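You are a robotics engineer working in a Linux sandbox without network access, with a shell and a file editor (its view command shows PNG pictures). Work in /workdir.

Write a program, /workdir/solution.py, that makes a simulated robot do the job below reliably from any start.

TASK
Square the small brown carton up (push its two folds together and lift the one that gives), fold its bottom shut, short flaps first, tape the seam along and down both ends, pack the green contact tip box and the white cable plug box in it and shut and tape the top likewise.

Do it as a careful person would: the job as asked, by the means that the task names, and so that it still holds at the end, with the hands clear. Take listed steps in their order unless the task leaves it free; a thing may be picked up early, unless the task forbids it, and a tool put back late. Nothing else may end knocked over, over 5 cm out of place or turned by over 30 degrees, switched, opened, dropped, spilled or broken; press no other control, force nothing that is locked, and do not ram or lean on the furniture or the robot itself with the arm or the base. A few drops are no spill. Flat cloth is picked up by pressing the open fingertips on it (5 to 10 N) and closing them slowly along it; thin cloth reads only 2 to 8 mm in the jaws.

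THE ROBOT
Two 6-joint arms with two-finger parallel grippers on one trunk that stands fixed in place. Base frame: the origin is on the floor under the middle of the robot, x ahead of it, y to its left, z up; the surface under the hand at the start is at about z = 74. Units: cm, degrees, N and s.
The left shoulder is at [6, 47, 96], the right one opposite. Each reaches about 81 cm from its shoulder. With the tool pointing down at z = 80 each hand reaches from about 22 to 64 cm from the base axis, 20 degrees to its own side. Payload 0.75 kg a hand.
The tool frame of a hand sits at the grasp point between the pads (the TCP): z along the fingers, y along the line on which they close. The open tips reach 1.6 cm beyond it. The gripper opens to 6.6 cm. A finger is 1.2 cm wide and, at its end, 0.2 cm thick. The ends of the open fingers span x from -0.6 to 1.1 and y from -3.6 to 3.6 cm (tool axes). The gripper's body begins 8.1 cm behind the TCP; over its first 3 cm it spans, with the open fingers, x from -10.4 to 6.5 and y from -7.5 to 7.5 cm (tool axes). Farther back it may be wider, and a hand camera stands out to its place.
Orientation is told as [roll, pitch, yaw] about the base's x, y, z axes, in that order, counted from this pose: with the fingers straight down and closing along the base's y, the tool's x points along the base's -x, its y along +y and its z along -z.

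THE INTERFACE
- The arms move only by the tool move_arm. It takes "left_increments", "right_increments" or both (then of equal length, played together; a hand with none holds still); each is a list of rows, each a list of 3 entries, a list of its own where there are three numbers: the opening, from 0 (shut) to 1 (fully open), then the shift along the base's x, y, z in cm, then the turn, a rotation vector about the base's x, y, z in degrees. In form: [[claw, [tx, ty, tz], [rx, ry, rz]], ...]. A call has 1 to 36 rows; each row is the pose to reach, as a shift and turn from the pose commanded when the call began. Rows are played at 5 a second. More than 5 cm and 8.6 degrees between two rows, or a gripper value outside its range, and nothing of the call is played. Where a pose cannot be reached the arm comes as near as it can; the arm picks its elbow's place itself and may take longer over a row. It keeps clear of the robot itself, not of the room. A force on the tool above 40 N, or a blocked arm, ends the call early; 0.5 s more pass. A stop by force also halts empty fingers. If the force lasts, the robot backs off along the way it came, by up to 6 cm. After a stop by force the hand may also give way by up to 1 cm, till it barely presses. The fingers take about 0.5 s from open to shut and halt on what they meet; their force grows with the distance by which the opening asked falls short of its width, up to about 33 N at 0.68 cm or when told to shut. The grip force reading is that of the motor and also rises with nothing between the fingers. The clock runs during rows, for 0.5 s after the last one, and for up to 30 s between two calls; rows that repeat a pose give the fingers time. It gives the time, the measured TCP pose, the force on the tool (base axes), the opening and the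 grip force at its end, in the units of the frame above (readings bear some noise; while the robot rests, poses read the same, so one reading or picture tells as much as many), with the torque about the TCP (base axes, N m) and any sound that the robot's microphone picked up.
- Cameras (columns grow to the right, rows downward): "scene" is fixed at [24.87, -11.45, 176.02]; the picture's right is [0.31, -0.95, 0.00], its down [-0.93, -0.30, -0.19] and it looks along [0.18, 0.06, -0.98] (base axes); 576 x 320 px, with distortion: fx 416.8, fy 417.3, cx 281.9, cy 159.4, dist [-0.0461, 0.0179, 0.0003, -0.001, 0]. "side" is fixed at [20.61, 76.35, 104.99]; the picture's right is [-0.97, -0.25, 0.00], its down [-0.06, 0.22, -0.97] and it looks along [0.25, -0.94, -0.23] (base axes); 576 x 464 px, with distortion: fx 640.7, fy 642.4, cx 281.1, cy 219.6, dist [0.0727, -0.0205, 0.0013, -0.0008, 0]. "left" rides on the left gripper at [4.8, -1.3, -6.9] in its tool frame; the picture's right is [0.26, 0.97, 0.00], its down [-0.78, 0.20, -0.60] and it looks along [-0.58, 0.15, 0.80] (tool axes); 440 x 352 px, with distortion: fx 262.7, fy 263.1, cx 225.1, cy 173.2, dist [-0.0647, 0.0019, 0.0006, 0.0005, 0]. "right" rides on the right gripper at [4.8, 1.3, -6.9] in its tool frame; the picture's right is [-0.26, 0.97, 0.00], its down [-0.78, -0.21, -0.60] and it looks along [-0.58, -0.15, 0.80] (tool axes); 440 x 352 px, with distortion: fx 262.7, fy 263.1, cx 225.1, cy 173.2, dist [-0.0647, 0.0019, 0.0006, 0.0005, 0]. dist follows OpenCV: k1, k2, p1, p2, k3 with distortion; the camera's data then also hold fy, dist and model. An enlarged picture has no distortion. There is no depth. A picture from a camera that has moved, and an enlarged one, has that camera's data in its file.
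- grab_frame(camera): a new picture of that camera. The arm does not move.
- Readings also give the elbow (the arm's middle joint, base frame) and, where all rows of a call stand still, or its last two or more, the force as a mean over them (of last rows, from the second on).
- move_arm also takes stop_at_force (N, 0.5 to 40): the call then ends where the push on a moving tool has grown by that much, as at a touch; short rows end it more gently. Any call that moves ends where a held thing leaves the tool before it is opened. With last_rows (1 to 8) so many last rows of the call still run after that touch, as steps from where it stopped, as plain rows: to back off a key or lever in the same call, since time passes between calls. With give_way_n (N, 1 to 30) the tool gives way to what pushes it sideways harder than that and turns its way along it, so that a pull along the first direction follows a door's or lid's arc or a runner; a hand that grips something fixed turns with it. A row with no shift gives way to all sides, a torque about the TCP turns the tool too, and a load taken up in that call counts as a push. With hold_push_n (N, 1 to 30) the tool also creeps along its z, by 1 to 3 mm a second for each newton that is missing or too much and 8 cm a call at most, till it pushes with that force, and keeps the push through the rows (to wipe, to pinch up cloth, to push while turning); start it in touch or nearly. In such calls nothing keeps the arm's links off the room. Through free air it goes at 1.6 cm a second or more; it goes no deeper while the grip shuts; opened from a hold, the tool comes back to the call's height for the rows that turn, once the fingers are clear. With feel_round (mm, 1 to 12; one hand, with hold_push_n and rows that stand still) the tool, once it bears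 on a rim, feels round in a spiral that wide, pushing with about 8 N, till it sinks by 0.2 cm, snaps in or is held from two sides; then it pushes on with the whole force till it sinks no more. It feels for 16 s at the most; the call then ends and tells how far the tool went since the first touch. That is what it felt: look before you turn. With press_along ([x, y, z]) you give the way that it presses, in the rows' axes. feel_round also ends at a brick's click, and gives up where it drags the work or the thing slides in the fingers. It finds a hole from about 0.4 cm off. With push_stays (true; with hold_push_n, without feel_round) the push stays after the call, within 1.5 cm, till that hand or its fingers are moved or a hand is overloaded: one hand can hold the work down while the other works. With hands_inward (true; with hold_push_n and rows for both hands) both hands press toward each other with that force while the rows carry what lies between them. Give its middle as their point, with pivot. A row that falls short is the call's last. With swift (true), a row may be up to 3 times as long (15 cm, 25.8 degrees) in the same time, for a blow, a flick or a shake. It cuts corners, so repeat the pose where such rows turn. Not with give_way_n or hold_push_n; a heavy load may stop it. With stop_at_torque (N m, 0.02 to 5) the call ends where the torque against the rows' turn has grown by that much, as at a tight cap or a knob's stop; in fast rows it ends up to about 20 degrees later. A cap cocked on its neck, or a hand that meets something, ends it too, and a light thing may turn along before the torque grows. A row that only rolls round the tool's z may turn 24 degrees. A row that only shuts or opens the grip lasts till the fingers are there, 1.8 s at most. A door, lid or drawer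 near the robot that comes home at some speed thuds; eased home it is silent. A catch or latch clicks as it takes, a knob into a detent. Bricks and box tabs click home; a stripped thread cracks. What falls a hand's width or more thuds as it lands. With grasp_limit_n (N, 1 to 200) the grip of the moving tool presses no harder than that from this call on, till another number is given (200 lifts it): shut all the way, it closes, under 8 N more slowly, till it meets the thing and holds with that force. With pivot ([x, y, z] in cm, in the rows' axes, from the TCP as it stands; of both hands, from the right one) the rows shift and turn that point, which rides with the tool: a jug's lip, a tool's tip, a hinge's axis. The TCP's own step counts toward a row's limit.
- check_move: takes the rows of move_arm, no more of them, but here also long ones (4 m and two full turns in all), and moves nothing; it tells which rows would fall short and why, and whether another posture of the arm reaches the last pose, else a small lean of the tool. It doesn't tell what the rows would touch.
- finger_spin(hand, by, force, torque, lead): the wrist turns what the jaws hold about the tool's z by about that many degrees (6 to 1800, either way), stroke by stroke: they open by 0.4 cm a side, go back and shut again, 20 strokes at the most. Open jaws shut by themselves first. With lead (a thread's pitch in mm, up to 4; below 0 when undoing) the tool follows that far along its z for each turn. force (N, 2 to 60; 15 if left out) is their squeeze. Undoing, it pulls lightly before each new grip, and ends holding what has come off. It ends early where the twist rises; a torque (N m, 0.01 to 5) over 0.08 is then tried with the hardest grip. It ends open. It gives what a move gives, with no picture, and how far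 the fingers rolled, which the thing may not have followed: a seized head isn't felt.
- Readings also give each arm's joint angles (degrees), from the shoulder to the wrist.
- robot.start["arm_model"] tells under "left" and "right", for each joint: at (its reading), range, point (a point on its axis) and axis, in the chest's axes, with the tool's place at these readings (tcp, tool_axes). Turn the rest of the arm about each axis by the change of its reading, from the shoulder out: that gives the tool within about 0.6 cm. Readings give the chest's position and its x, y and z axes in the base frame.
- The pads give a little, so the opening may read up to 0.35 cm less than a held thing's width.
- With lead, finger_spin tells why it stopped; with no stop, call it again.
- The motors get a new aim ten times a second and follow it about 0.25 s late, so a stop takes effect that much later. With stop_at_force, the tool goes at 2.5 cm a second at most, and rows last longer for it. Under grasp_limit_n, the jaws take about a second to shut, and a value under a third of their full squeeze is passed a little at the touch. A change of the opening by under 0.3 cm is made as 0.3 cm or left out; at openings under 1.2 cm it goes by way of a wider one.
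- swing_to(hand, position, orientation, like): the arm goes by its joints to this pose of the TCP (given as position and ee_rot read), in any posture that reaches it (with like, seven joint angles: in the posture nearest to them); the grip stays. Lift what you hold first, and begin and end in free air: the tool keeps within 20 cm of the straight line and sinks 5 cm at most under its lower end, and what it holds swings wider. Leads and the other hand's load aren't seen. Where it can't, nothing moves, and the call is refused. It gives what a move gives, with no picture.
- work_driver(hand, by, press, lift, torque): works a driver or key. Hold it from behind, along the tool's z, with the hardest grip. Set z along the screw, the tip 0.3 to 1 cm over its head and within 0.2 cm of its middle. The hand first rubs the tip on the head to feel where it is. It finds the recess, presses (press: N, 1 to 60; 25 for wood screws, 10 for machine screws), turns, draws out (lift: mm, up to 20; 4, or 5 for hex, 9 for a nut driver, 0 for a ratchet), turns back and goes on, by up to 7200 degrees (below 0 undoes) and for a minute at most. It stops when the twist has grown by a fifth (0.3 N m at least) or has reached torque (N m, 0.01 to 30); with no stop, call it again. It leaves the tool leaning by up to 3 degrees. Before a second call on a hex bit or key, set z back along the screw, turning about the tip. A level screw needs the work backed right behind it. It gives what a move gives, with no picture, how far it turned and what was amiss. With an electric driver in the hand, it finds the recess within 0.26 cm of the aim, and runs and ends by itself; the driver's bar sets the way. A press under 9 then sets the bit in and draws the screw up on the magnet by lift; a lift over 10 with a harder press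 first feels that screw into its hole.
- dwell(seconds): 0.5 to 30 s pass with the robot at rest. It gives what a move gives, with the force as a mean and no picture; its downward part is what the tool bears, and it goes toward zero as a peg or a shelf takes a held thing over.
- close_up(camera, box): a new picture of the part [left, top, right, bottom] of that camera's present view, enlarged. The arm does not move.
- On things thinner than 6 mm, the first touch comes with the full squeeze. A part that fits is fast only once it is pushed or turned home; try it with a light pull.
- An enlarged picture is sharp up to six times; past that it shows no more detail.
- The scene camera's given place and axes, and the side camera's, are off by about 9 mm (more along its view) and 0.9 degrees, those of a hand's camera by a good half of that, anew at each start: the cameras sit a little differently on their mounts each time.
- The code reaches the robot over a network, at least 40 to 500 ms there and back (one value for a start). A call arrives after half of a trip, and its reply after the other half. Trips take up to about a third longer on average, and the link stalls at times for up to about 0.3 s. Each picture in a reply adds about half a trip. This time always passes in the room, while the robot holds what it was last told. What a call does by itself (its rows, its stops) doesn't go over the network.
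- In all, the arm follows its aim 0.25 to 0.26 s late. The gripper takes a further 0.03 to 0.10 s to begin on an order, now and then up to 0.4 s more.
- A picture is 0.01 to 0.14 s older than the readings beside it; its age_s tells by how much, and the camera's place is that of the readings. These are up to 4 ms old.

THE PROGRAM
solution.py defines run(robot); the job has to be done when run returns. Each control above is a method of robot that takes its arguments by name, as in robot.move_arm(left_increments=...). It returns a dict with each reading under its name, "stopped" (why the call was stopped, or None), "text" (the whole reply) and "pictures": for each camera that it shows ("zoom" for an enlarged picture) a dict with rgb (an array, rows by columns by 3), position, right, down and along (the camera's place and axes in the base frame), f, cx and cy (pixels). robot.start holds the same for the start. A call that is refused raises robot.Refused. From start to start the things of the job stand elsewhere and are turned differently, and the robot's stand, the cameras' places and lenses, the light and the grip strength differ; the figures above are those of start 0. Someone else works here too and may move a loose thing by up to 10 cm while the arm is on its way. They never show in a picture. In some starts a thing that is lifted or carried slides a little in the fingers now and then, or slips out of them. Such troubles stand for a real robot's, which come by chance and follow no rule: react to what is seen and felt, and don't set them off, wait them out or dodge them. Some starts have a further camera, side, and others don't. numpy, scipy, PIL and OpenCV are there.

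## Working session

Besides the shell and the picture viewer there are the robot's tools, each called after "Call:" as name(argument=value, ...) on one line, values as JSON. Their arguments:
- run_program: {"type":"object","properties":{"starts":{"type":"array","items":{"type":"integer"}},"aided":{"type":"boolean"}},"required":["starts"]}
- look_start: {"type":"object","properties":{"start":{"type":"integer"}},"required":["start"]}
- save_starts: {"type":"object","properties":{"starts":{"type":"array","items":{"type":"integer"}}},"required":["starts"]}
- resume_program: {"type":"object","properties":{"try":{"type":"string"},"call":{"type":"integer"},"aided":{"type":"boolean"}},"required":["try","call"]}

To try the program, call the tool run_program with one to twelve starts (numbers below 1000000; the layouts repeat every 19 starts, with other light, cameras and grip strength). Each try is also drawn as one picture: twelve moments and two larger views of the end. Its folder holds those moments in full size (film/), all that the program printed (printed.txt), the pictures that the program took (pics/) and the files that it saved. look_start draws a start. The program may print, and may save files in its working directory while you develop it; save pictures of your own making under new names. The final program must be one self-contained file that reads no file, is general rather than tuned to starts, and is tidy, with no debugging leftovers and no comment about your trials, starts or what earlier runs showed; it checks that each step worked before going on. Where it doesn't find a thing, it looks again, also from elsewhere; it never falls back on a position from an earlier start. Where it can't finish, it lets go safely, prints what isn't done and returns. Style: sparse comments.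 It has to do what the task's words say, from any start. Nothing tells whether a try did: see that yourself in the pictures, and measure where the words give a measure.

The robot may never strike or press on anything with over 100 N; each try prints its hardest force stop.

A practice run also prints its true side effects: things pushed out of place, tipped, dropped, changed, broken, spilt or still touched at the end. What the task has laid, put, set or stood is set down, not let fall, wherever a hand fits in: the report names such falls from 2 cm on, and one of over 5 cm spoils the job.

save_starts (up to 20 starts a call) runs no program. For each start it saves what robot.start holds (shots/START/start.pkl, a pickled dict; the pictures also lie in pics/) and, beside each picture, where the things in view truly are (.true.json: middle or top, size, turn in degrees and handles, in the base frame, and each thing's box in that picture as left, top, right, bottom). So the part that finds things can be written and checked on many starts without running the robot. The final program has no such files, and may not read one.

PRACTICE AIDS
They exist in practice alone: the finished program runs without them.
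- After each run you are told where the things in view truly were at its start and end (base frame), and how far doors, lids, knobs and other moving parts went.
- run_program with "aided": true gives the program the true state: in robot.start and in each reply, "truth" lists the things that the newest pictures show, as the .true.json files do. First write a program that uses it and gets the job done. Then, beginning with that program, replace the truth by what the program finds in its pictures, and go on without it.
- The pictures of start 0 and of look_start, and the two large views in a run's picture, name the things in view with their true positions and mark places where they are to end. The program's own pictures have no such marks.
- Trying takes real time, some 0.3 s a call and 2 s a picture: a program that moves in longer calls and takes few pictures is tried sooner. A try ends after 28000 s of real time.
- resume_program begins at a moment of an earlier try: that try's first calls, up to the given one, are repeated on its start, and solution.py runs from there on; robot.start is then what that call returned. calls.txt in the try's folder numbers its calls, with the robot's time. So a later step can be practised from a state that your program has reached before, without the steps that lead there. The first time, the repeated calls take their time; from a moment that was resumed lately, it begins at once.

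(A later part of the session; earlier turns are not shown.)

```bash
cd /workdir && cat src/d_job.py
```

```text
# ---------------------------------------------------------------- the job

TRIES = 6
BOXES = (WHITE_BOX, GREEN_BOX)
YAWS = {FLAT: range(-130, -49, 4), GREEN_BOX: range(-90, 90, 9), WHITE_BOX: range(-90, 90, 9), GUN: range(-60, 61, 6),
        UPTURNED: range(-40, 41, 5), UPRIGHT: range(-40, 41, 5)}
# Angle of a short flap, and how far from its crease it is pushed.
SHORT_STROKE = ((20, 5.5), (50, 5.3), (75, 4.6), (95, 4.2), (115, 4.7), (132, 5.8))
# The finger that folds the far flap: across the carton, and up from its rim.
LONG_STROKE = ((6.2, 11), (6.2, 5.5), (5.2, 3.5), (3.7, 1.3), (3.3, 0.3), (3.3, 0.3))
# The tool and the roller in the gun's own frame. Leaning so, the gripper's bracket soon stops the gun's droop.
GUN_HOLD, ROLLER = Pose(vec(-8, -2.8, 2.1), aim(0, 38, 180)), vec(10.35, -6.1, 3)
GUN_HEAD = (GUN.solids[0], np.vstack([drum(1.2, (-2.4, 2.3)) + ROLLER, block((3,), (-3,), (0.6, 5.3))]))
# The roller's way: along the carton, up from its rim, the gun's forward lean; then its push along and up, where it lays tape.
# On top the gun stands upright, for a push beside its handle would twist it in the fingers.
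TAPE_WAY = ((19, -4, 3, 0, 0), (15.5, -5, 3, 0, 0),
            *((13.5, up, 3, -6, 1) for up in (-5, -3.1, -1.3)),
            (14, 2.3, 3, 0, 0), (11.2, 2.5, 3, 0, 0),
            *((along, 1.5, 3, -2, -7) for along in np.linspace(10.8, -10.6, 12)),
            (-12.5, 2.8, 25, 0, 0), (-14.4, 1.8, 56, 0, 0), (-14.3, -0.2, 56, 0, 0),
            *((-13.5, up, 56, 6, 0) for up in (-0.3, -2.4, -4.4)),
            (-18.5, -4, 45, 0, 0), (-19, 5, 15, 0, 0))
FACES = {step[3:] for step in TAPE_WAY if any(step[3:])}
# How far the upper end of the carton has been shut.
SLACK, BRACED, LEFT_IN, FAR_IN, NEAR_IN, TAPED = range(6)
# Hand-camera views for calibration: azimuth from the arm's own, lean, roll, distance.
SURVEY = {"left": [(-60, 55, -120, 34), (-50, 45, 165, 34), (-20, 35, -75, 34), (0, 15, -60, 28), (50, 25, 0, 34), (20, 55, -135, 34)],
          "right": [(-90, 45, -135, 34), (-30, 50, -120, 34), (-60, 0, -150, 28), (90, 45, 120, 34), (30, 55, 165, 34), (10, 40, -150, 28)]}


def looking(point, R, distance):
    """Pose from which the hand's camera sees the point between the open fingers."""
    return Pose(point - R @ (distance * vec(-0.42, 0, 0.9) + vec(4.8, 0, -6.9)), R, OPEN)


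def held(droop, twist, slide):
    """The tool in the frame of a gun that has moved in the fingers."""
    return Pose(GUN_HOLD.p + slide * X, from_rotvec((0, droop, twist)).T @ GUN_HOLD.R)


class Job:
    def __init__(self, robot):
        self.arms = Arms(robot)
        self.eyes = Eyes(self.arms)
        self.left, self.right = self.arms.left, self.arms.right
        self.places = {}
        self.floor = 95
        self.carton, self.folded = FLAT, SLACK
        self.gun_home = None

    def attempt(self, step):
        for _ in range(TRIES - 1):
            with carrying_on():
                return step()
            self.let_go()
        step()

    def let_go(self):
        """Put down what the hands carry, and take them off the work."""
        with suppress(Trouble):
            if self.left.holds in BOXES:
                self.set_box_down()
            if self.right.holds is GUN:
                self.put_gun_back()
        for hand in (self.right, self.left):
            hand.free()
            hand.interrupted = None
            with suppress(Trouble):
                opened = hand.at._replace(opening=max(hand.width, 3))
                self.arms.move({hand: [opened] * 3 + [backed(opened, 7)]}, 1.5)
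        for hand in (self.right, self.left):
            with suppress(Trouble):
                self.rest(hand)

    # ------------------------------------------------------------ looking about

    def rest(self, *hands):
        self.arms.travel({hand: Pose(vec(24, -55 * hand.side, 110), aim(0, 10), OPEN) for hand in hands}, self.floor)

    def search(self, thing):
        """Find a thing anywhere on the table: from overhead, then with the hands' cameras."""
        last = self.places.get(thing)
        hand, view = self.left if thing in BOXES else self.right, self.eyes.view("scene")
        for ahead, aside in ((42, 0), (45, 20), (42, -15), (45, 40), (None, None)):
            for within in (16, np.inf):
                guess = spot(view, thing, YAWS[thing], hand.shoulder, last, within)
                if guess is not None:
                    place = self.eyes.locate(thing, guess, [view, self.eyes.place(self.eyes.shoot_round(thing.at(guess)))])
                    if place is not None:
                        return place
            if ahead is None:
                raise Trouble(f"cannot find the {thing.name}")
            view = self.view_of(hand, vec(ahead, hand.shoulder[1] + aside * hand.side, TABLE), [10])

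    def view_of(self, hand, point, leans, distance=46, azimuths=None):
        path = hand.choose([looking(point, aim(azimuth, lean), distance)]
                           for lean in leans for azimuth in azimuths or [bearing(point - hand.shoulder)])
        self.arms.travel({hand: path}, self.floor)
        return self.eyes.view(hand.name)

    def search_sleeve(self):
        """From overhead alone a lean of its walls looks like a shift, so also look at it from the side."""
        overhead = self.eyes.view("scene")
        guesses = [spot(overhead, FLAT, YAWS[FLAT], self.right.shoulder, vec(0, 0, 0, angle), np.inf) for angle in (88, 65, 40, 8)]
        guesses = [guess for guess in guesses if guess is not None]
        for lean in (20, 5) if guesses else ():
            view = self.view_of(self.right, np.vstack(FLAT.at(guesses[0])).mean(axis=0), [lean, lean + 12])
            places = [place for guess in guesses if (place := self.eyes.locate(FLAT, guess, [overhead, view])) is not None]
            if places:
                return max(places, key=lambda place: view.agreement(FLAT, place))
        raise Trouble("cannot find the carton")

    def glance(self, thing, *hands):
        """Bring a thing's place up to date without moving. False if it is not seen near its last place."""
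        views = [self.eyes.view(hand.name) for hand in hands]
        place = self.eyes.locate(thing, self.places[thing], views) if views and thing is not self.carton else None
        if place is None:
            views.append(self.eyes.place(self.eyes.shoot_round(thing.at(self.places[thing]))))
            place = self.eyes.locate(thing, self.places[thing], views)
        if place is not None:
            self.places[thing] = place
        return place is not None

    def find(self, thing):
        self.rest(*(hand for hand in (self.left, self.right) if not hand.busy))
        if thing in BOXES:
            with suppress(Trouble):
                self.places[thing] = self.search(thing)
                return
            thing.roll_over()
        self.places[thing] = self.search_sleeve() if thing is FLAT else self.search(thing)

    def look(self, thing, *hands):
        if not self.glance(thing, *hands):
            self.find(thing)

    def approach(self, thing, plan):
        """Bring hands to the start of the paths that plan() gives, with the thing still where they expect it."""
        trusted, paths = False, plan()
        for _ in range(5):
            self.arms.travel(paths, self.floor)
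            seen = self.glance(thing, *paths)
            if not seen and not trusted:
                self.find(thing)
            last, paths = paths, plan()
            stayed = all(steps_between(last[hand][0], paths[hand][0], 1.8, 6) == 1 for hand in paths)
            if stayed and (seen or trusted):
                return paths
            trusted = stayed
        raise Trouble(f"the {thing.name} does not stay in place")

    def survey(self):
        self.rest(self.left, self.right)
        self.places = {}
        self.places = {thing: self.search(thing) for thing in (FLAT, *BOXES)}
        if not self.calibrate():
            raise Trouble("the hands' cameras do not agree with the overhead one")
        self.places[FLAT] = vec(*self.places[FLAT], 2)
        self.places[GUN] = self.search(GUN)
        self.rest(self.left, self.right)
        self.lay_out()

    def calibrate(self):
        shots = [self.eyes.shoot_round(thing.at(place)) for thing, place in self.places.items()]
        flat, along = on_table(self.places[FLAT]), heading(self.places[FLAT][2])
        middles = {self.left: (flat - 12 * along + sum(on_table(self.places[box]) for box in BOXES)) / 3,
                   self.right: flat + 8.5 * along}
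        for hand, middle in middles.items():
            for azimuth, lean, roll, distance in SURVEY[hand.name]:
                R = aim(bearing(middle - hand.shoulder) + hand.side * azimuth, lean, hand.side * roll)
                pose = looking(middle, R, distance)
                pose = shifted(pose, max(88 - hand.lowest(pose), 0) * Z)
                for _ in range(8):
                    excess = hand.stretch(pose) - np.clip(hand.stretch(pose), 22, 59.5)
                    pose = shifted(pose, 2 * np.sign(excess) * heading(bearing(hand.shoulder - middle)))
                if hand.plan([pose])[0] > 3:
                    self.arms.travel({hand: pose}, 88)
                    shots.append(self.eyes.shoot(hand.name))
            self.rest(hand)
        agreed = self.eyes.calibrate(shots, self.places)
        self.left.restart()
        self.right.restart()
        return agreed

    def lay_out(self):
        """Choose where on the table each stage of the work is done."""
        view = self.eyes.view("scene")
        colours = view.from_above(TABLE)
        taken = view.fill([solid for thing in (FLAT, *BOXES) for solid in thing.at(self.places[thing])])
        covered = cv2.dilate(sample(taken.astype(np.uint8), view.project(MAP + TABLE * Z)), np.ones((7, 7), np.uint8)) > 0
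        top = blobs(closed(colours.blue | covered, 7), 7)[0]
        middle = top[:, (MAP[0, :, 1] > -45) & (MAP[0, :, 1] < 25)]
        self.edge = np.percentile(MAP[middle.argmax(axis=0), 0, 0][middle.any(axis=0)], 30)
        self.free = (top | colours.white) & (MAP[..., 0] > self.edge + 1) & (MAP[..., 0] < max(self.edge + 34, 59))

        x = max(44, self.edge + 12)
        gun_side = np.vstack(GUN.at(self.places[GUN]))[:, 1].max()
        in_reach = self.left.shoulder[1] - 5.6 - np.sqrt(57 ** 2 - (x - self.left.shoulder[0]) ** 2)
        self.flat_place = vec(x, max(gun_side + 48, in_reach) - 12, -90)
        x = max(39, self.edge + 11)
        self.work_place = vec(x, -15, -68)
        self.tape_place = vec(x, 0.35 * (x - 39) - 16, -48)
        self.pack_place = vec(x, self.left.shoulder[1] - np.sqrt(60 ** 2 - (x - self.left.shoulder[0]) ** 2), -80)

    # ------------------------------------------------------------ moving things about

    def carried(self, thing, pose, target):
        """Where a pose on a thing gets to when the thing goes to the target place."""
        place = self.places[thing]
        turn = rot(Z, target[2] - place[2])
        return Pose(on_table(target) + turn @ (pose.p - on_table(place)), turn @ pose.R)

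    def drag(self, hand, thing, plan, opening, above=5):
        """Press the fingertips on a thing and slide it; plan() gives the point to press and the places to pass."""
        def paths():
            point, places = plan()
            touches = (by_tip(point, aim(bearing(point - hand.shoulder), *slant))
                       for slant in ((0, 0), (10, 0), (20, 90), (27, 90))[:2 if opening else 4])
            return {hand: hand.choose([shifted(touch, above * Z, opening), touch, *(self.carried(thing, touch, place) for place in places)]
                                      for touch in touches)}

        _, touch, *way = self.approach(thing, paths)[hand]
        end = plan()[1][-1]
        self.arms.move({hand: shifted(touch, Z)}, 1.5)
        self.arms.move({hand: touch}, 0.5, push={hand: (-7 * Z, TIP * Z)})
        for pose in way:
            self.arms.move({hand: pose}, 1.5, push={hand: (3 * unit(pose.p - hand.goal.p) - 7 * Z, TIP * Z)})
        probe("drag")
        self.arms.move({hand: [shifted(way[-1], up * Z) for up in (0, above + 1)]})
        self.places[thing][:3] = end
        self.look(thing)

    def box_grips(self, box, place, leans):
        return [Pose(on_table(place, box.size[2] - 0.9), aim(yaw, lean), OPEN) for lean in leans
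                for yaw in sorted((place[2], place[2] + 180), key=lambda yaw: abs(wrap(yaw + 35)))]

    def off_carton(self, pose):
        """How far the gripper keeps from the sides of the upright carton."""
        if self.carton is not UPRIGHT:
            return np.inf
        points = (pose.p + OUTLINE @ pose.R.T - on_table(self.places[UPRIGHT])) @ rot(Z, self.places[UPRIGHT][2])
        return (np.abs(points) - UPRIGHT.size / 2)[:, :2].max(axis=1).min()

    def pick_box(self, box, leans):
        """Take a box by its long sides and lift it."""
        hand = self.left

        def paths():
            grips = sorted(self.box_grips(box, self.places[box], leans), key=lambda grip: -min(self.off_carton(grip), 1))
            return [[shifted(grip, 8 * Z), grip] for grip in grips]

        def nearer():
            top, axis = on_table(self.places[box], box.size[2]), heading(self.places[box][2])
            shift = 6 * heading(bearing(hand.shoulder - top))
            return top + np.sign(axis @ shift) * (box.size[0] / 2 - 2) * axis, [self.places[box] + shift]

        for _ in range(6):
            if max(hand.plan(path)[0] for path in paths()) < 4:
                self.drag(hand, box, nearer, 0)
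                continue
            grip = self.approach(box, lambda: {hand: hand.choose(paths())})[hand][1]
            self.arms.move({hand: shifted(grip, 3 * Z)})
            self.arms.settle(hand)
            self.arms.move({hand: grip}, 1.0)
            width = self.arms.grip(hand, 0) if hand.at.p[2] - grip.p[2] < 1.3 else 0
            probe(f"gripped {width}")
            if abs(width - box.size[1]) < 0.5:
                hand.take(box, 2, np.zeros(3), (box.at(self.places[box])[0] - hand.at.p) @ grip.R)
                self.box_lean = np.degrees(np.arccos(min(-grip.R[2, 2], 1)))
                self.arms.move({hand: shifted(grip, 8 * Z)})
                return
            if abs(width - box.size[2]) < 0.4:
                box.roll_over()
            self.arms.grip(hand, OPEN)
            self.arms.move({hand: shifted(grip, 8 * Z)})
        raise Trouble(f"cannot take hold of the {box.name}")

    def rooms_for(self, box):
        """Places where a box is out of the way and easy to pack from, the nearest first."""
        flat = np.vstack(FLAT.at(self.places[FLAT]) + FLAT.at(self.flat_place))
        squaring = Thing("", "", block((-18, 30), (-14, 14), (0,)), block((-29, 0), (-4.5, 4.5), (0,))).at(self.flat_place)
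        carton = UPRIGHT.at((*self.pack_place, 0, 0, 0, 0))
        others = [other.at(self.places[other])[0] for other in BOXES if other is not box]
        blocked = ~self.free | footprint([flat, *squaring, drum(17, (0,)) + on_table(self.work_place), *carton, *others], 1.0)
        tall = footprint(carton, 2.0) | (MAP[..., 0] < PLATFORM_FRONT + 3)
        x, y, yaw = self.places[box]
        moves = np.hypot(MAP[..., 0] - x, MAP[..., 1] - y)
        length, width = box.size[:2] / 2
        options = []
        for turned in (yaw, *range(-90, 90, 15)):
            grip = self.box_grips(box, (0, 0, turned), [20])[0]
            reach = np.linalg.norm(MAP + grip.p - WRIST * grip.R[:, 2] - self.left.shoulder, axis=2)
            needs = Thing("", "", box.solids[0], block((-2, 2), (-width - 1.7, width + 1.7), (0,))).at((0, 0, turned))
            cost = moves + abs(wrap(turned - yaw, 180)) / 20 + 100 * (reach > 58) + 400 * (MAP[..., 1] > 42)
            cost += 400 * share(blocked, stencil(needs, 0.4)) + 200 * share(tall, stencil([grip.p + OUTLINE[:8] @ grip.R.T]))
            options.append((cost.min(), vec(*MAP.reshape(-1, 3)[cost.argmin()][:2], turned)))
        options.sort(key=lambda option: option[0])
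        return [room for cost, room in options if cost < options[0][0] + 20]

    def set_box_down(self):
        hand, box = self.left, self.left.holds
        above, down = hand.choose([shifted(grip, (TABLE + up - hand.lowest(grip)) * Z) for up in (6, -0.2)]
                                  for room in self.rooms_for(box) for grip in self.box_grips(box, room, [self.box_lean]))
        self.arms.travel({hand: [above, down]}, 82 if self.carton is FLAT else self.floor)
        self.arms.press({hand: down._replace(opening=0)}, speed=1.0)
        hand.free()
        self.arms.grip(hand, OPEN)
        self.arms.move({hand: above})
        self.places[box] = vec(*down.p[:2], bearing(down.R[:, 1]) - 90)
        self.look(box, hand)

    def clear_boxes(self):
        for _ in range(3):
            for box in sorted(BOXES, key=lambda box: -self.places[box][1]):
                miss = self.rooms_for(box)[0] - self.places[box]
                if np.linalg.norm(miss[:2]) > 1.5 or abs(wrap(miss[2], 180)) > 20:
                    self.pick_box(box, (0, 15, 25, 35, 42))
                    self.set_box_down()
        self.rest(self.left)

    # ------------------------------------------------------------ squaring up

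    def slide_flat(self):
        def plan():
            """A flat only turns under the fingertips while it slides, so a short way is made longer."""
            start, end = self.places[FLAT][:3], self.flat_place
            first, last = (on_table(place, 1.1) + 9.5 * heading(place[2]) for place in (start, end))
            lacking = np.clip(abs(end[2] - start[2]) - np.linalg.norm(last - first), 0, 10)
            return first, [(start + end) / 2 - lacking / 2 * X, end]

        for ease in (1, 1, 1, 1.5, 2, 2.5):
            if (np.abs(self.places[FLAT][:3] - self.flat_place) < ease * vec(1.8, 1.5, 5)).all():
                return
            self.drag(self.right, FLAT, plan, OPEN, 4 + 17 * sin(self.places[FLAT][3]))
        raise Trouble("cannot slide the flat carton into place")

    def at_near_fold(self, angle, back=0.0, up=0.0):
        """The left fingertips stand on the table against the lower layer, and lean away as the wall rises."""
        x, y, yaw = self.places[FLAT][:3]
        lean = np.interp(angle, (35, 80), (13, 50))
        corner = on_table((x, y), up + 1.2 * sin(lean)) - (12.07 + back) * heading(yaw)
        return Pose(corner - aim(yaw, lean) @ vec(-0.6, 0, TIP), aim(yaw, lean), 4.0)

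    def far_fold(self, angle):
        x, y, yaw = self.places[FLAT][:3]
        return on_table((x, y), 0.7 + 17 * sin(angle)) + (12.4 + 17 * cos(angle)) * heading(yaw)

    def over_far_fold(self, angle, back=0.0, up=0.0):
        """The right fingers overhang the fold, so that they push its upper layer."""
        yaw = self.places[FLAT][2]
        R = aim(yaw + 180, np.interp(angle, (10, 60), (-14, -22)))
        return Pose(self.far_fold(angle) + back * heading(yaw) + (up + 0.3 - angle / 150) * Z - R @ vec(-0.6, 0, 0.8), R, 5.0)

    def round_far_fold(self, angle, back=0.0, up=0.0, gap=0.0):
        """One right finger lies behind the fold, or a gap away from it; the other comes to bear on the top wall."""
        yaw = self.places[FLAT][2]
        R = aim(yaw + 180, 38, 90)
        depth, opening = (np.interp(angle, (35, 80), ends) for ends in ((1.3, 2.2), (6, 3.6)))
        tip = self.far_fold(angle) - depth * (Z + heading(yaw) / np.tan(np.radians(max(angle, 52))))
        return Pose(tip + back * heading(yaw) + up * Z + R @ vec(0, (opening - gap) / 2 * np.sign(R[2, 1]), -TIP), R, opening + gap)

    def squeeze(self, angle, far_pose):
        """Push the two folds together. Returns how far the right hand got beyond its goal."""
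        along = heading(self.places[FLAT][2])
        force = np.interp(angle, (30, 50, 90), (12, 9, 5))
        down = np.interp(angle, (0, 90), (0, 5))
        push = {self.left: (0.7 * force * along - 4 * Z, TIP * Z), self.right: (-force * along - down * Z, TIP * Z)}
        self.arms.press({self.left: self.at_near_fold(angle), self.right: far_pose}, push)
        probe(f"{angle:.0f} {F()}", True)
        return (far_pose.p - self.right.at.p) @ along

    def raise_walls(self, far_hand, angles):
        """Lift the far fold while squeezing. Returns the angle reached."""
        reached = self.places[FLAT][3]
        for angle in angles:
            if self.squeeze(angle, far_hand(angle)) < -1.7:
                break
            reached = angle
        return reached

    def set_stop(self, angle):
        """Stand the left fingertips just short of the near fold; the carton will slide up to them."""
        self.arms.move({self.left: self.at_near_fold(angle, 0.8, 1)})
        self.arms.settle(self.left)
        self.places[FLAT][:2] -= 0.8 * heading(self.places[FLAT][2])[:2]
        self.arms.move({self.left: [self.at_near_fold(angle)] * 2}, 0.5, push={self.left: (-4 * Z, TIP * Z)})

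    def break_open(self):
        left, right, near, far = self.left, self.right, self.at_near_fold, self.over_far_fold
        self.slide_flat()
        self.approach(FLAT, lambda: {left: [near(0, 2, 5), near(0), near(80)], right: [far(0, 3, 5), far(0), far(80)]})
        self.arms.move({right: far(0, 1.2, 1)})
        self.arms.settle(right)
        self.arms.move({right: far(0, 1.2)}, 0.6)
        self.set_stop(0)
        slack = 0
        for _ in range(3):
            beyond = self.squeeze(2, far(2, -slack))
            if beyond < 0.3:
                break
            slack += beyond
        reached = self.raise_walls(lambda angle: far(angle, -slack), (8, 18, 32, 55, 74))
        rest = max(2, reached - 55)
        self.arms.move({right: [far(angle, 0.3 - slack) for angle in np.linspace(reached, rest, 4)] + [far(rest, 4, 1), far(rest, 6, 6)]}, 1.2)
        self.arms.move({left: [near(reached, 1, 0.5), near(reached, 4, 6)]})
        self.places[FLAT] = vec(*self.places[FLAT][:3], rest)

    def bend_over(self):
        """Take the walls well past square, as far as they go; the creases spring back to square."""
        left, right, near, far = self.left, self.right, self.at_near_fold, self.round_far_fold

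        def paths():
            angle = self.places[FLAT][3]
            return {left: [near(angle, 4, 5), near(angle), near(90)], right: [far(angle, 4, 5), far(angle), far(90), far(138)]}

        if self.places[FLAT][3] < 45 and abs(self.places[FLAT][1] - self.flat_place[1]) > 6:
            self.slide_flat()
        self.approach(FLAT, paths)
        angle = self.places[FLAT][3]
        self.set_stop(angle)
        self.arms.move({right: [far(angle, 3), far(angle)]}, 1.2)
        if self.raise_walls(far, [step for step in (22, 40, 57, 70, 80, 89) if step > angle + 2] + [97]) > 90 and right.at.p[2] > right.goal.p[2] - 1.6:
            right.busy = True
            self.arms.press({right: far(98, gap=0.8)}, {right: (-2 * heading(self.places[FLAT][2]) - 13 * Z, TIP * Z)})
            probe("gap" + F(), True)
            self.arms.move({left: [near(90, 4, 2), near(90, 17, 5)]})
            for angle, force in ((107, 10), (120, 7), (130, 6), (138, 8)):
                self.arms.press({right: far(angle, gap=0.8)}, {right: (-force * Z, TIP * Z)})
                probe("over" + F(), True)
                if angle < 110 and right.at.p[2] < right.goal.p[2] - 1.4:
                    break
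            self.arms.move({right: [far(back, 0.5, 0.6, 0.8) for back in (120, 100, 90, 90) if back < angle]}, 1.0)
            right.free()
            self.places[FLAT][3] = 88
        self.arms.press({left: backed(left.goal, 3), right: backed(right.goal, 8, OPEN)})

    def square_up(self):
        for _ in range(TRIES):
            self.look(FLAT, self.right)
            if self.places[FLAT][3] > 84:
                return
            if self.places[FLAT][3] < 10:
                self.break_open()
            else:
                self.bend_over()
            probe("free", True)
        raise Trouble("cannot square the carton up")
```

```bash
cd /workdir && cat src/e_flaps.py src/f_tape.py src/g_pack.py
```

```text
    def stand_up(self):
        """Pinch the upper bottom flap and with it turn the carton bottom up, onto the work place."""
        hand = self.right

        def path(turn, slant):
            yaw, poses = self.places[FLAT][2], []
            start, end = on_table(self.places[FLAT], 8.85), on_table(self.work_place, 18)
            for done in np.linspace(0, 1, 13):
                tilt, over = min(135 * done, 90), max(done - 0.25, 0) / 0.75
                M = rot(Z, yaw + 90 + (self.work_place[2] - yaw + turn) * over) @ rot(Y, tilt)
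                middle = start + (end - start) * vec(over, over, min(tilt / 30, 1))
                poses.append(Pose(middle + M @ vec(-12.2, 0, 8.7), M @ aim(slant, 90, -90)))
            return [shifted(backed(poses[0], 5), 2.2 * Z, OPEN), *poses, shifted(poses[-1], -4.6 * Z)]

        self.rest(self.left)
        _, grip, *carry, down = self.approach(FLAT, lambda: {hand: hand.choose(
            path(turn, slant) for turn in (-180, 0) for slant in (25, 15, 35, 45))})[hand]
        self.arms.move({hand: grip}, 1.5)
        self.arms.settle(hand)
        self.arms.grip(hand, 0)
        probe(f"pinched {hand.width}", True)
        hand.take(1.1, 10 * Z)
        self.arms.move({hand: carry})
        probe(f"carried {hand.width}", True)
        self.arms.move({hand: [down] * 2}, 0.8)
        hand.free()
        self.arms.grip(hand, 4)
        self.arms.move({hand: backed(down, 6)})
        self.carton, self.floor = UPTURNED, 104
        self.places[UPTURNED] = vec(*self.work_place, 5, 0, 0, 0)
        self.rest(hand)
        self.look(UPTURNED)

    # ------------------------------------------------------------ folding the flaps

    def on_rim(self, along, across, up):
        """A point told from the middle of the carton's opening: to the right, away and up."""
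        place = self.places[self.carton]
        return on_table(place, self.carton.size[2] + up) + rot(Z, place[2]) @ vec(along + across * sin(place[3]), across, 0)

    def toward(self, azimuth, lean, roll=0):
        return aim(self.places[self.carton][2] + azimuth, lean, roll)

    def pinch(self, hand, plan):
        """Take a flap between the fingers; plan() gives paths from before it. Returns the rest of the one chosen."""
        _, grip, *rest = self.approach(self.carton, lambda: {hand: hand.choose(plan())})[hand]
        self.arms.move({hand: grip}, 1.5)
        self.arms.settle(hand)
        if not 0.1 < self.arms.grip(hand, 0) < 0.6:
            raise Trouble("missed the flap")
        probe(f"pinched {hand.width}", True)
        hand.busy = True
        return rest

    def unpinch(self, hand, opening):
        self.arms.grip(hand, opening)
        self.arms.move({hand: backed(hand.goal, 6.5)})
        hand.free()

    def is_at(self, target):
        return (np.abs(self.places[self.carton][:3] - target) < vec(1.2, 1.5, 3)).all()

    def bring(self, hand, target):
        """Slide the carton to a place by the flap that the hand holds."""
        for _ in range(3):
            self.look(self.carton)
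            if self.is_at(target):
                return
            self.arms.move({hand: [self.carried(self.carton, hand.goal, target)] * 2}, 1.2, 3)
            self.places[self.carton][:3] = target

    def twist_short_flap(self):
        """Paths that grip the left short flap from above and twist it inward."""
        yaw, skew = self.places[self.carton][2:4]
        for lean in (25, 35, 15):
            turns = [rot(Z, yaw - skew * (1 - angle / 60)) @ rot(Y, angle) for angle in (0, 25, 40, 55)]
            poses = [Pose(self.on_rim(-12.15, 0, 0) + turn @ vec(0, 1.5, 6.8), turn @ aim(90, lean)) for turn in turns]
            yield [backed(poses[0], 6.5, 4.6)] + poses

    def about_crease(self, side, pose, angle):
        """A pose turned inward about the crease of the far (1) or near (-1) long flap."""
        crease, turn = self.on_rim(0, 8.65 * side, 0), rot(heading(self.places[self.carton][2]), side * angle)
        return Pose(crease + turn @ (pose.p - crease), turn @ pose.R)

    def pinch_long_flap(self, side, target):
        """The left hand takes a long flap by its left end, in a way that lets it twist it and slide the carton."""
        def paths():
            for lean in (75, 85):
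                grip = Pose(self.on_rim(-9.5, 8.65 * side, 6), self.toward(0, lean))
                twists = [self.about_crease(side, grip, angle) for angle in (0, 40, 80, 40)]
                moved = [self.carried(self.carton, pose, target) for pose in twists]
                yield [backed(grip, 6.5, 4.6), *([grip, *moved] if side > 0 else [*twists, *moved[:1:-1]])]

        self.pinch(self.left, paths)

    def brace(self):
        """An open sleeve shears at any push, unless a short flap leans in between the long ones."""
        twists = self.pinch(self.right, self.twist_short_flap)
        self.arms.move({self.right: twists + twists[-1:]}, turn=4)
        probe("twisted", True)
        self.arms.move({self.right: twists[::-1]}, turn=4)
        self.unpinch(self.right, 3)
        self.places[self.carton][3] /= 2
        probe("braced", True)

    def at_short_flap(self, hand, angle, radius, across, swing, off=0.0):
        """Shut fingertips on the short flap at the hand's own end; leaning so, the gripper passes the long flaps' ends."""
        R = self.toward(90 + 90 * hand.side - swing, 48)
        along, up = 12.15 - radius * sin(angle) + (0.2 + off) * cos(angle), radius * cos(angle) + (0.2 + off) * sin(angle)
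        corner = vec(np.interp(angle, (30, 50), (-0.6, 1.1)), 0, TIP)
        return Pose(self.on_rim(hand.side * along, across, up) - R @ corner, R, 0)

    def short_stroke(self, hand, first, last):
        def path(swing):
            stroke = [self.at_short_flap(hand, angle, radius, np.interp(angle, (40, 90), (first, last)), swing)
                      for angle, radius in SHORT_STROKE]
            before = self.at_short_flap(hand, 0, 5.5, first, swing, 2.5)
            return [shifted(before, 6 * Z), before, *stroke, stroke[-1], backed(stroke[-1], 9), shifted(before, 6 * Z)]

        return hand.choose(map(path, (12, 20, 5)))

    def crease_short_flap(self, hand, path):
        """Bend it as far in as it goes; it springs back to a little above level."""
        self.arms.move({hand: path[1]})
        self.arms.settle(hand, within=0.4)
        self.arms.move({hand: path[2:5]}, 1.2)
        probe(F(), True)
        self.arms.move({hand: path[5:-2]}, 1.2)
        probe(F(), True)
        self.arms.move({hand: path[-2:]})
        probe(F(), True)

    def crease_left_flap(self):
        left, right = self.left, self.right
        paths = self.approach(self.carton, lambda: {
            left: self.short_stroke(left, -2.5, -2.5),
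            right: right.choose([self.at_short_flap(right, 0, up, -2.5, swing, off) for up, off in ((11, 4), (1, 2.5), (1, 0))]
                                for swing in (12, 20, 30))})
        self.arms.move({right: paths[right][1:]}, 1.5)
        self.crease_short_flap(left, paths[left])
        self.arms.move({right: paths[right][1::-1]})
        self.places[self.carton][3] = 0

    def twist(self, side, grip, *angles):
        self.arms.move({self.left: [shifted(self.about_crease(side, grip, angle), -Z) for angle in angles]}, turn=4)
        probe("twisted", True)

    def over_short_flaps(self, along, up):
        """Tilted so, the open right hand has a fingertip on the left short flap and a finger's back on the right one."""
        R = rot(heading(self.places[self.carton][2] + 90), 31) @ self.toward(90, 20)
        return Pose(self.on_rim(along, 1.2, up) - R @ vec(0.25, 3.5 * np.sign(R[2, 1]), TIP), R, OPEN)

    def onto_long_flap(self, side):
        """The right fingertips come down on a long flap so squarely that they also hold the carton in place."""
        across = heading(self.places[self.carton][2] + 90)
        return self.right.choose([by_tip(self.on_rim(6, 3.5 * side, up), rot(across, tilt) @ self.toward(90, lean), 0)
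                                  for up in (11, 5, 0.3)] for tilt, lean in ((15, 0), (15, 8), (25, 8), (35, 8)))

    def take_over(self, side, grip, path):
        """The right hand takes a long flap from the left one, so flat that pressing it does not shove the carton."""
        right = self.right
        self.twist(side, grip, 55, 72, 72)
        self.arms.move({right: path[:2]})
        for up in (3, 2.2, 1.6):
            self.arms.press({right: shifted(path[2], up * Z)}, {right: (-3 * Z, TIP * Z)}, 1.0)
            probe("taken" + F(), True)
            if right.at.p[2] > right.goal.p[2] + 0.1:
                break
        right.busy = True
        self.unpinch(self.left, 1.8)
        self.arms.press({right: path[2]}, {right: (-9 * Z, TIP * Z)}, 0.8)
        probe("pressed" + F(), True)

    def crease_flaps(self):
        """A long flap only passes over the short ones while both are held level."""
        left, right = self.left, self.right
        self.find(self.carton)
        self.pinch_long_flap(1, self.work_place)
        self.bring(left, self.work_place)
        grip = left.goal
        path = self.short_stroke(right, 6, 3.5)
        self.arms.travel({right: path}, self.floor)
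        self.crease_short_flap(right, path)
        clear, *down = (self.over_short_flaps(*step) for step in ((-6.2, 13), (-6.2, 5), (-5.8, 2), (-5.5, -1.2)))
        onto = self.onto_long_flap(1)
        self.arms.travel({right: [clear, *down, clear, *onto]}, self.floor)
        self.arms.move({right: down[0]})
        self.arms.move({right: down[1:]}, 1.2)
        probe("both" + F(), True)
        self.twist(1, grip, 25, 45, 45)
        self.arms.move({right: [down[1], clear, onto[0]]}, 1.8)
        self.take_over(1, grip, onto)
        self.places[self.carton][4:] = 90, 0, 90

        self.pinch_long_flap(-1, self.tape_place)
        grip = left.goal
        self.twist(-1, grip, 25, 40, 60, 80, 80, 60)
        self.arms.move({right: [shifted(onto[2], 1.6 * Z), *onto[1::-1]], left: self.about_crease(-1, grip, 40)}, 1.5)
        right.free()
        self.rest(right)
        self.places[self.carton][4:6] = 35
        self.bring(left, self.tape_place)

    def fold_long_flaps(self):
        """The right hand takes the near flap over; the left folds the far one and ends up holding both."""
        left, right = self.left, self.right
        onto = self.onto_long_flap(-1)
        self.arms.travel({right: onto}, self.floor)
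        self.take_over(-1, self.about_crease(-1, left.goal, -40), onto)
        self.places[self.carton][5:] = 90
        path = self.approach(self.carton, lambda: {left: left.choose(
            [by_corner(self.on_rim(-3, across - OPEN / 2, up), self.toward(0, lean), OPEN) for across, up in LONG_STROKE]
            for lean in (45, 35, 52))})[left]
        self.arms.move({left: path[1:]}, 1.0, push={left: (-9 * Z, TIP * Z)})
        probe("down" + F(), True)
        self.arms.move({right: onto[1::-1]})
        probe("shut" + F(), True)
        self.places[self.carton][4] = 90
        left.busy, right.busy = True, False

    # ------------------------------------------------------------ taping

    def gun_grip(self, place):
        turn = rot(Z, place[2])
        return Pose(on_table(place) + turn @ self.gun_hold.p, turn @ GUN_HOLD.R, 5.3)

    def take_gun(self):
        hand, self.gun_hold = self.right, held(9, 0, 0)

        def path():
            grip = self.gun_grip(self.places[GUN])
            return {hand: [shifted(grip, vec(-2, 0, 9), 5.3), grip]}

        grip = self.approach(GUN, path)[hand][1]
        self.arms.move({hand: shifted(grip, 4.5 * Z)})
        self.arms.settle(hand)
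        self.arms.move({hand: [grip] * 2}, 1.0)
        probe("gun", True)
        if not 1.9 < self.arms.grip(hand, 0) < 2.35:
            self.arms.grip(hand, 5.3)
            self.arms.move({hand: shifted(grip, 7 * Z)})
            raise Trouble("cannot take hold of the tape gun")
        hand.take(2.5, vec(4, 1, 0) @ GUN_HOLD.R, (block((-18.4, 11.6), (-7.3, 5.3), (-1, 5.3)) - GUN_HOLD.p) @ GUN_HOLD.R)
        if self.gun_home is None:
            self.gun_home = self.places[GUN]

    def put_gun_back(self):
        hand, grip = self.right, self.gun_grip(self.gun_home)
        if hand.at.p[1] > -55:
            self.arms.travel({hand: self.hanging()}, self.on_rim(0, 0, 4)[2])
        self.arms.travel({hand: [shifted(grip, 4 * Z), grip]}, 78)
        self.arms.settle(hand)
        self.arms.press({hand: shifted(grip, -0.2 * Z)}, speed=0.8)
        hand.free()
        self.arms.grip(hand, 5.3)
        self.arms.move({hand: shifted(grip, 7 * Z)})
        self.places[GUN] = self.gun_home

    def roller_at(self, step, off=0.0):
        """The gun is pulled from right to left, head down, its handle leading."""
        along, up, lean = step[:3]
        back = heading(self.places[self.carton][2])
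        across = np.cross(back, Z)
        gun = rot(back, self.gun_tilt) @ rot(across, lean) @ np.column_stack([-Z, back, across])
        roller = self.on_rim(along, 0, up) - (off * unit(self.roller_push(step)) if any(step[3:]) else 0)
        return Pose(roller + gun @ (self.gun_hold.p - ROLLER), gun @ self.gun_hold.R)

    def roller_push(self, step):
        return step[3] * heading(self.places[self.carton][2]) + step[4] * Z

    def hanging(self):
        """Here the gun can turn between lying and hanging, low over the table and clear of the carton."""
        return Pose(vec(self.work_place[0] + 7, -60, 100), self.roller_at(TAPE_WAY[0]).R)

    def tilt_gun(self):
        """Tilt the gun sideways no more than the wrist needs."""
        for self.gun_tilt in (3, 6, 9, 12):
            path = [self.hanging(), *map(self.roller_at, TAPE_WAY)]
            if self.right.plan(path)[0] > 5:
                break
        log("  tilt", self.gun_tilt, self.right.plan(path)[0])
        return path

    def see_hold(self):
        """Find from overhead how the gun has drooped and slid in the fingers."""
        def head(x):
            return [tool.p + (corners - held(*x).p) @ held(*x).R @ tool.R.T for corners in GUN_HEAD]

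        tool, usual = self.right.at, vec(9, 0, 0)
        view = self.eyes.place(self.eyes.shoot_round(head(usual), 8))
        x, unsure, fitting = fit_outlines(lambda x: ([view], [head(x)]), usual, vec(6, 1, 2), ["orange"], 3)
        log("  hold", x, unsure, fitting)
        pickle.dump(({'zoom': {k: v for k, v in view.__dict__.items() if k != 'colours'}}, tuple(tool), self.arms.robot.truth, self.places[self.carton]), open(f'gun_{self.arms.robot.n}.pkl', 'wb'))  # dev
        if fitting > 0.5 and unsure[0] < 0.7 and unsure[2] < 0.8 and abs(x[2]) < 2.5:
            self.gun_hold = held(*x)
            return True
        return False

    def bring_gun(self):
        self.arms.travel({self.right: self.tilt_gun()}, 79)
        for step in ((21, -2, -20), (20, -2, -8), (19, -3, 5)):
            pose = shifted(self.roller_at(step), 4 * heading(self.places[self.carton][2] - 90))
            if self.right.plan([self.right.goal, pose])[0] > 3:
                self.arms.move({self.right: [pose] * 2})
                if self.see_hold():
                    self.tilt_gun()
                    self.arms.move({self.right: self.roller_at(TAPE_WAY[0])})
                    self.arms.settle(self.right)
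                    return
        raise Trouble("the tape gun does not sit well in the hand")

    def anchor(self):
        """Hold the carton down beside the seam, out of the gun's way."""
        hand = self.left
        path = hand.choose([by_corner(self.on_rim(-9, 6.5, up), self.toward(azimuth, lean), 0) for up in (4, 0.3)]
                           for lean in (55, 45) for azimuth in (-50, -42, -58))
        self.arms.press({hand: shifted(hand.goal, 2 * Z)})
        self.arms.travel({hand: path}, self.on_rim(0, 0, 3)[2])
        self.arms.press({hand: path[1]}, {hand: (-13 * Z, TIP * Z)})
        hand.busy = True
        probe("anchor" + F(), True)

    def roll(self, steps, bare):
        """Roll tape on. It is heard coming off the roll; if not, go on a little, then press deeper."""
        push = {self.right: (self.roller_push(steps[0]), (ROLLER - self.gun_hold.p) @ self.gun_hold.R)}
        ahead = deeper = 0
        due = self.arms.rips
        for last, step in zip(steps[:1] + steps, steps):
            due = max(due + 1, self.arms.rips)
            while True:
                self.arms.move({self.right: [self.roller_at(step + ahead * np.subtract(step, last), -deeper)] * 2}, 1.0, 4, push)
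                gshow((step[:2], ahead, round(deeper, 1)))
                if self.arms.rips >= due:
                    bare.remove(step)
                    break
                if step != last and not ahead:
                    ahead = 0.4
                elif deeper < 1.5:
                    deeper += 0.4
                elif last in bare and last != step:
                    raise Trouble("the tape does not take")
                else:
                    due, deeper = self.arms.rips, 0.8
                    break

    def lay_tape(self, bare):
        """Pass along the seam, pressing where it is bare. The left hand makes way once the tape holds the flaps."""
        self.bring_gun()
        passed = []
        try:
            for (left_half, pressing, *_), steps in groupby(TAPE_WAY, lambda step: (step[0] < 2, step in bare, *step[3:])):
                steps = list(steps)
                if not self.left.busy or left_half and self.left.opening:
                    self.anchor()
                passed += steps
                if pressing:
                    self.roll(steps, bare)
                else:
                    self.arms.move({self.right: [self.roller_at(step, 2.5) for step in steps]}, 1.0, 4)
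                    gshow(steps[-1][:2])
        except Trouble:
            here = min(range(len(passed)), key=lambda i: np.linalg.norm(self.roller_at(passed[i]).p - self.right.at.p))
            self.arms.move({self.right: [self.roller_at(step, 3) for step in passed[here::-1]]}, 1.5)
            raise
        self.arms.press({self.left: shifted(self.left.goal, 4 * Z)})
        self.left.free()
        self.floor = self.on_rim(0, 0, 4)[2]
        self.rest(self.left)

    def bare_steps(self):
        """The steps along the top where no tape is to be seen."""
        self.look(self.carton)
        view = self.eyes.place(self.eyes.shoot_round(self.carton.at(self.places[self.carton])))
        bare = set()
        for step in TAPE_WAY:
            if step[4] < -2:
                patch = vec(*[[self.on_rim(step[0] + along, across, 0) for along in (-0.3, 0, 0.3)] for across in np.arange(-3, 3.1, 0.2)])
                log("  seen", step[0], sample(view.colours.orange.astype(np.float32), view.project(patch)).mean())
                if sample(view.colours.orange.astype(np.float32), view.project(patch)).mean() < 0.25:
                    bare.add(step)
        return bare

    def tape(self):
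        bare, passes = {step for step in TAPE_WAY if any(step[3:])}, 0
        self.gun_home, self.gun_tilt = None, 3
        self.look(self.carton)
        self.find(GUN)
        for _ in range(TRIES):
            with carrying_on():
                if not self.right.busy:
                    self.take_gun()
                if bare:
                    self.lay_tape(bare)
                    passes += 1
            if self.right.busy:
                with carrying_on():
                    self.put_gun_back()
            if self.right.busy:
                continue
            self.find(GUN)
            if not self.left.busy:
                bare = {step for step in bare if passes < 2 and step[4] > -2} | self.bare_steps()
                if not bare and (np.abs(self.places[GUN] - self.gun_home) < vec(2, 2, 12)).all():
                    return
        raise Trouble("the seam is not taped all along" if bare else "the tape gun is not back in its place")

    # ------------------------------------------------------------ packing

    def at_end_wall(self, hand, place, height, roll=None, back=0.0):
        """Fingertips on the hand's own end wall: spread and square to it they hold, shut and aslant they are a pivot."""
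        inward = -hand.side * heading(place[2])
        if roll is None:
            R = rot(inward, -45 * (hand is self.right)) @ aim(bearing(inward), 55)
        else:
            R = rot(inward, roll) @ aim(bearing(inward), 90 - 8 * cos(roll))
        contact = on_table(place, height) - (12.35 + back + 0.6 * abs(R[:, 0] @ inward)) * inward
        return Pose(contact - TIP * R[:, 2], R, 0 if roll is None else 6)

    def clamp(self, driver, way):
        """Take the carton between the hands along way(), a list of places, heights and rolls of the driving hand."""
        hands = (self.left, self.right)

        def poses(step, back=0.0, up=0.0):
            place, height, roll = step
            return {hand: self.at_end_wall(hand, place, height + up, roll if hand is driver else None, back) for hand in hands}

        def paths():
            steps = [poses(way()[0], 4, 3), *map(poses, way()), poses(way()[-1], 3, 3)]
            return {hand: [step[hand] for step in steps] for hand in hands}

        self.approach(self.carton, paths)
        self.arms.move(poses(way()[0], 1.8))
        self.arms.settle(*hands)
        self.places[self.carton][:2] -= 0.7 * driver.side * heading(self.places[self.carton][2])[:2]
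        steps = way()
        self.arms.move({driver: poses(steps[0])[driver]}, 0.8)
        for part in [steps[:1] * 2] + [steps[i:i + 4] for i in range(1, len(steps), 4)]:
            push = {hand: (-13 * hand.side * heading(part[-1][0][2]), TIP * Z) for hand in hands}
            self.arms.move({hand: [poses(step)[hand] for step in part] for hand in hands}, 1.2, 5, push)
            cshow(f"clamp {part[-1][2]:.0f}")
        self.arms.move({hand: [poses(steps[-1], *away)[hand] for away in ((0.5, 0), (3, 0), (3, 3))] for hand in hands}, 1.0)
        self.places[self.carton][:3] = steps[-1][0]

    def turn_upright(self):
        def slide():
            start = self.places[UPTURNED][:3]
            return [(start + (self.pack_place - start) * done, 13.5, 0) for done in np.linspace(0, 1, 9)]

        def roll():
            start = self.places[UPTURNED][:3]
            return [(start + (self.pack_place - start) * done,
                     np.interp(done, (0, 0.1, 0.2, 0.7, 0.95, 1), (11.15, 14, 16, 16, 10, 7.3)), 180 - sense * 180 * done)
                    for done in np.linspace(0, 1, 21)]

        self.look(UPTURNED)
        if not self.is_at(self.pack_place):
            self.clamp(self.left, slide)
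        sense = np.sign(self.right.q[4])
        self.clamp(self.right, roll)
        self.carton, self.floor = UPRIGHT, 96
        self.places[UPRIGHT] = vec(*self.pack_place, 0, 0, 0, 0)
        self.find(UPRIGHT)

    def pack_box(self, box, tilt):
        """The gripper only just fits the opening, so it is tilted to set a box down at one side."""
        hand = self.left
        lean = self.pick_box(box, (20, 12, 26))

        def path():
            R = rot(heading(self.places[UPRIGHT][2]), tilt) @ self.toward(0, lean)
            down = Pose(self.on_rim(0.5, 9.2 * sin(tilt), 0), R)
            down = shifted(down, (TABLE + 2 * BOARD - hand.lowest(down)) * Z)
            aside = np.sign(tilt) * heading(self.places[UPRIGHT][2] + 90)
            return {hand: [Pose(self.on_rim(-2.5, 0, 10.5 + box.size[2]), self.toward(0, lean + 5))] + [
                shifted(down, up * Z + off * aside) for up, off in ((11, 0.5), (6, 0.5), (4, -0.3), (1.5, -0.3), (0, 0))]}

        above, *entry, down = self.approach(UPRIGHT, path)[hand]
        self.arms.move({hand: entry[0]})
        self.arms.settle(hand)
        probe("entry" + F(), True)
        self.arms.move({hand: entry[1:3]}, 1.2)
        probe("entry" + F(), True)
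        self.arms.press({hand: down}, {hand: (-3 * Z, TIP * Z)}, 0.8)
        probe("down" + F(), True, 'left')
        hand.free()
        self.arms.grip(hand, OPEN)
        self.arms.move({hand: [*entry[::-1], above]}, 1.5)
        probe("out" + F(), True, 'left')
        log(things(self.arms.robot.truth).get(box.name))

    def pack(self):
        for box, tilt in ((GREEN_BOX, 22), (WHITE_BOX, -18)):
            self.pack_box(box, tilt)
        self.rest(self.left)
        self.look(UPRIGHT)
```

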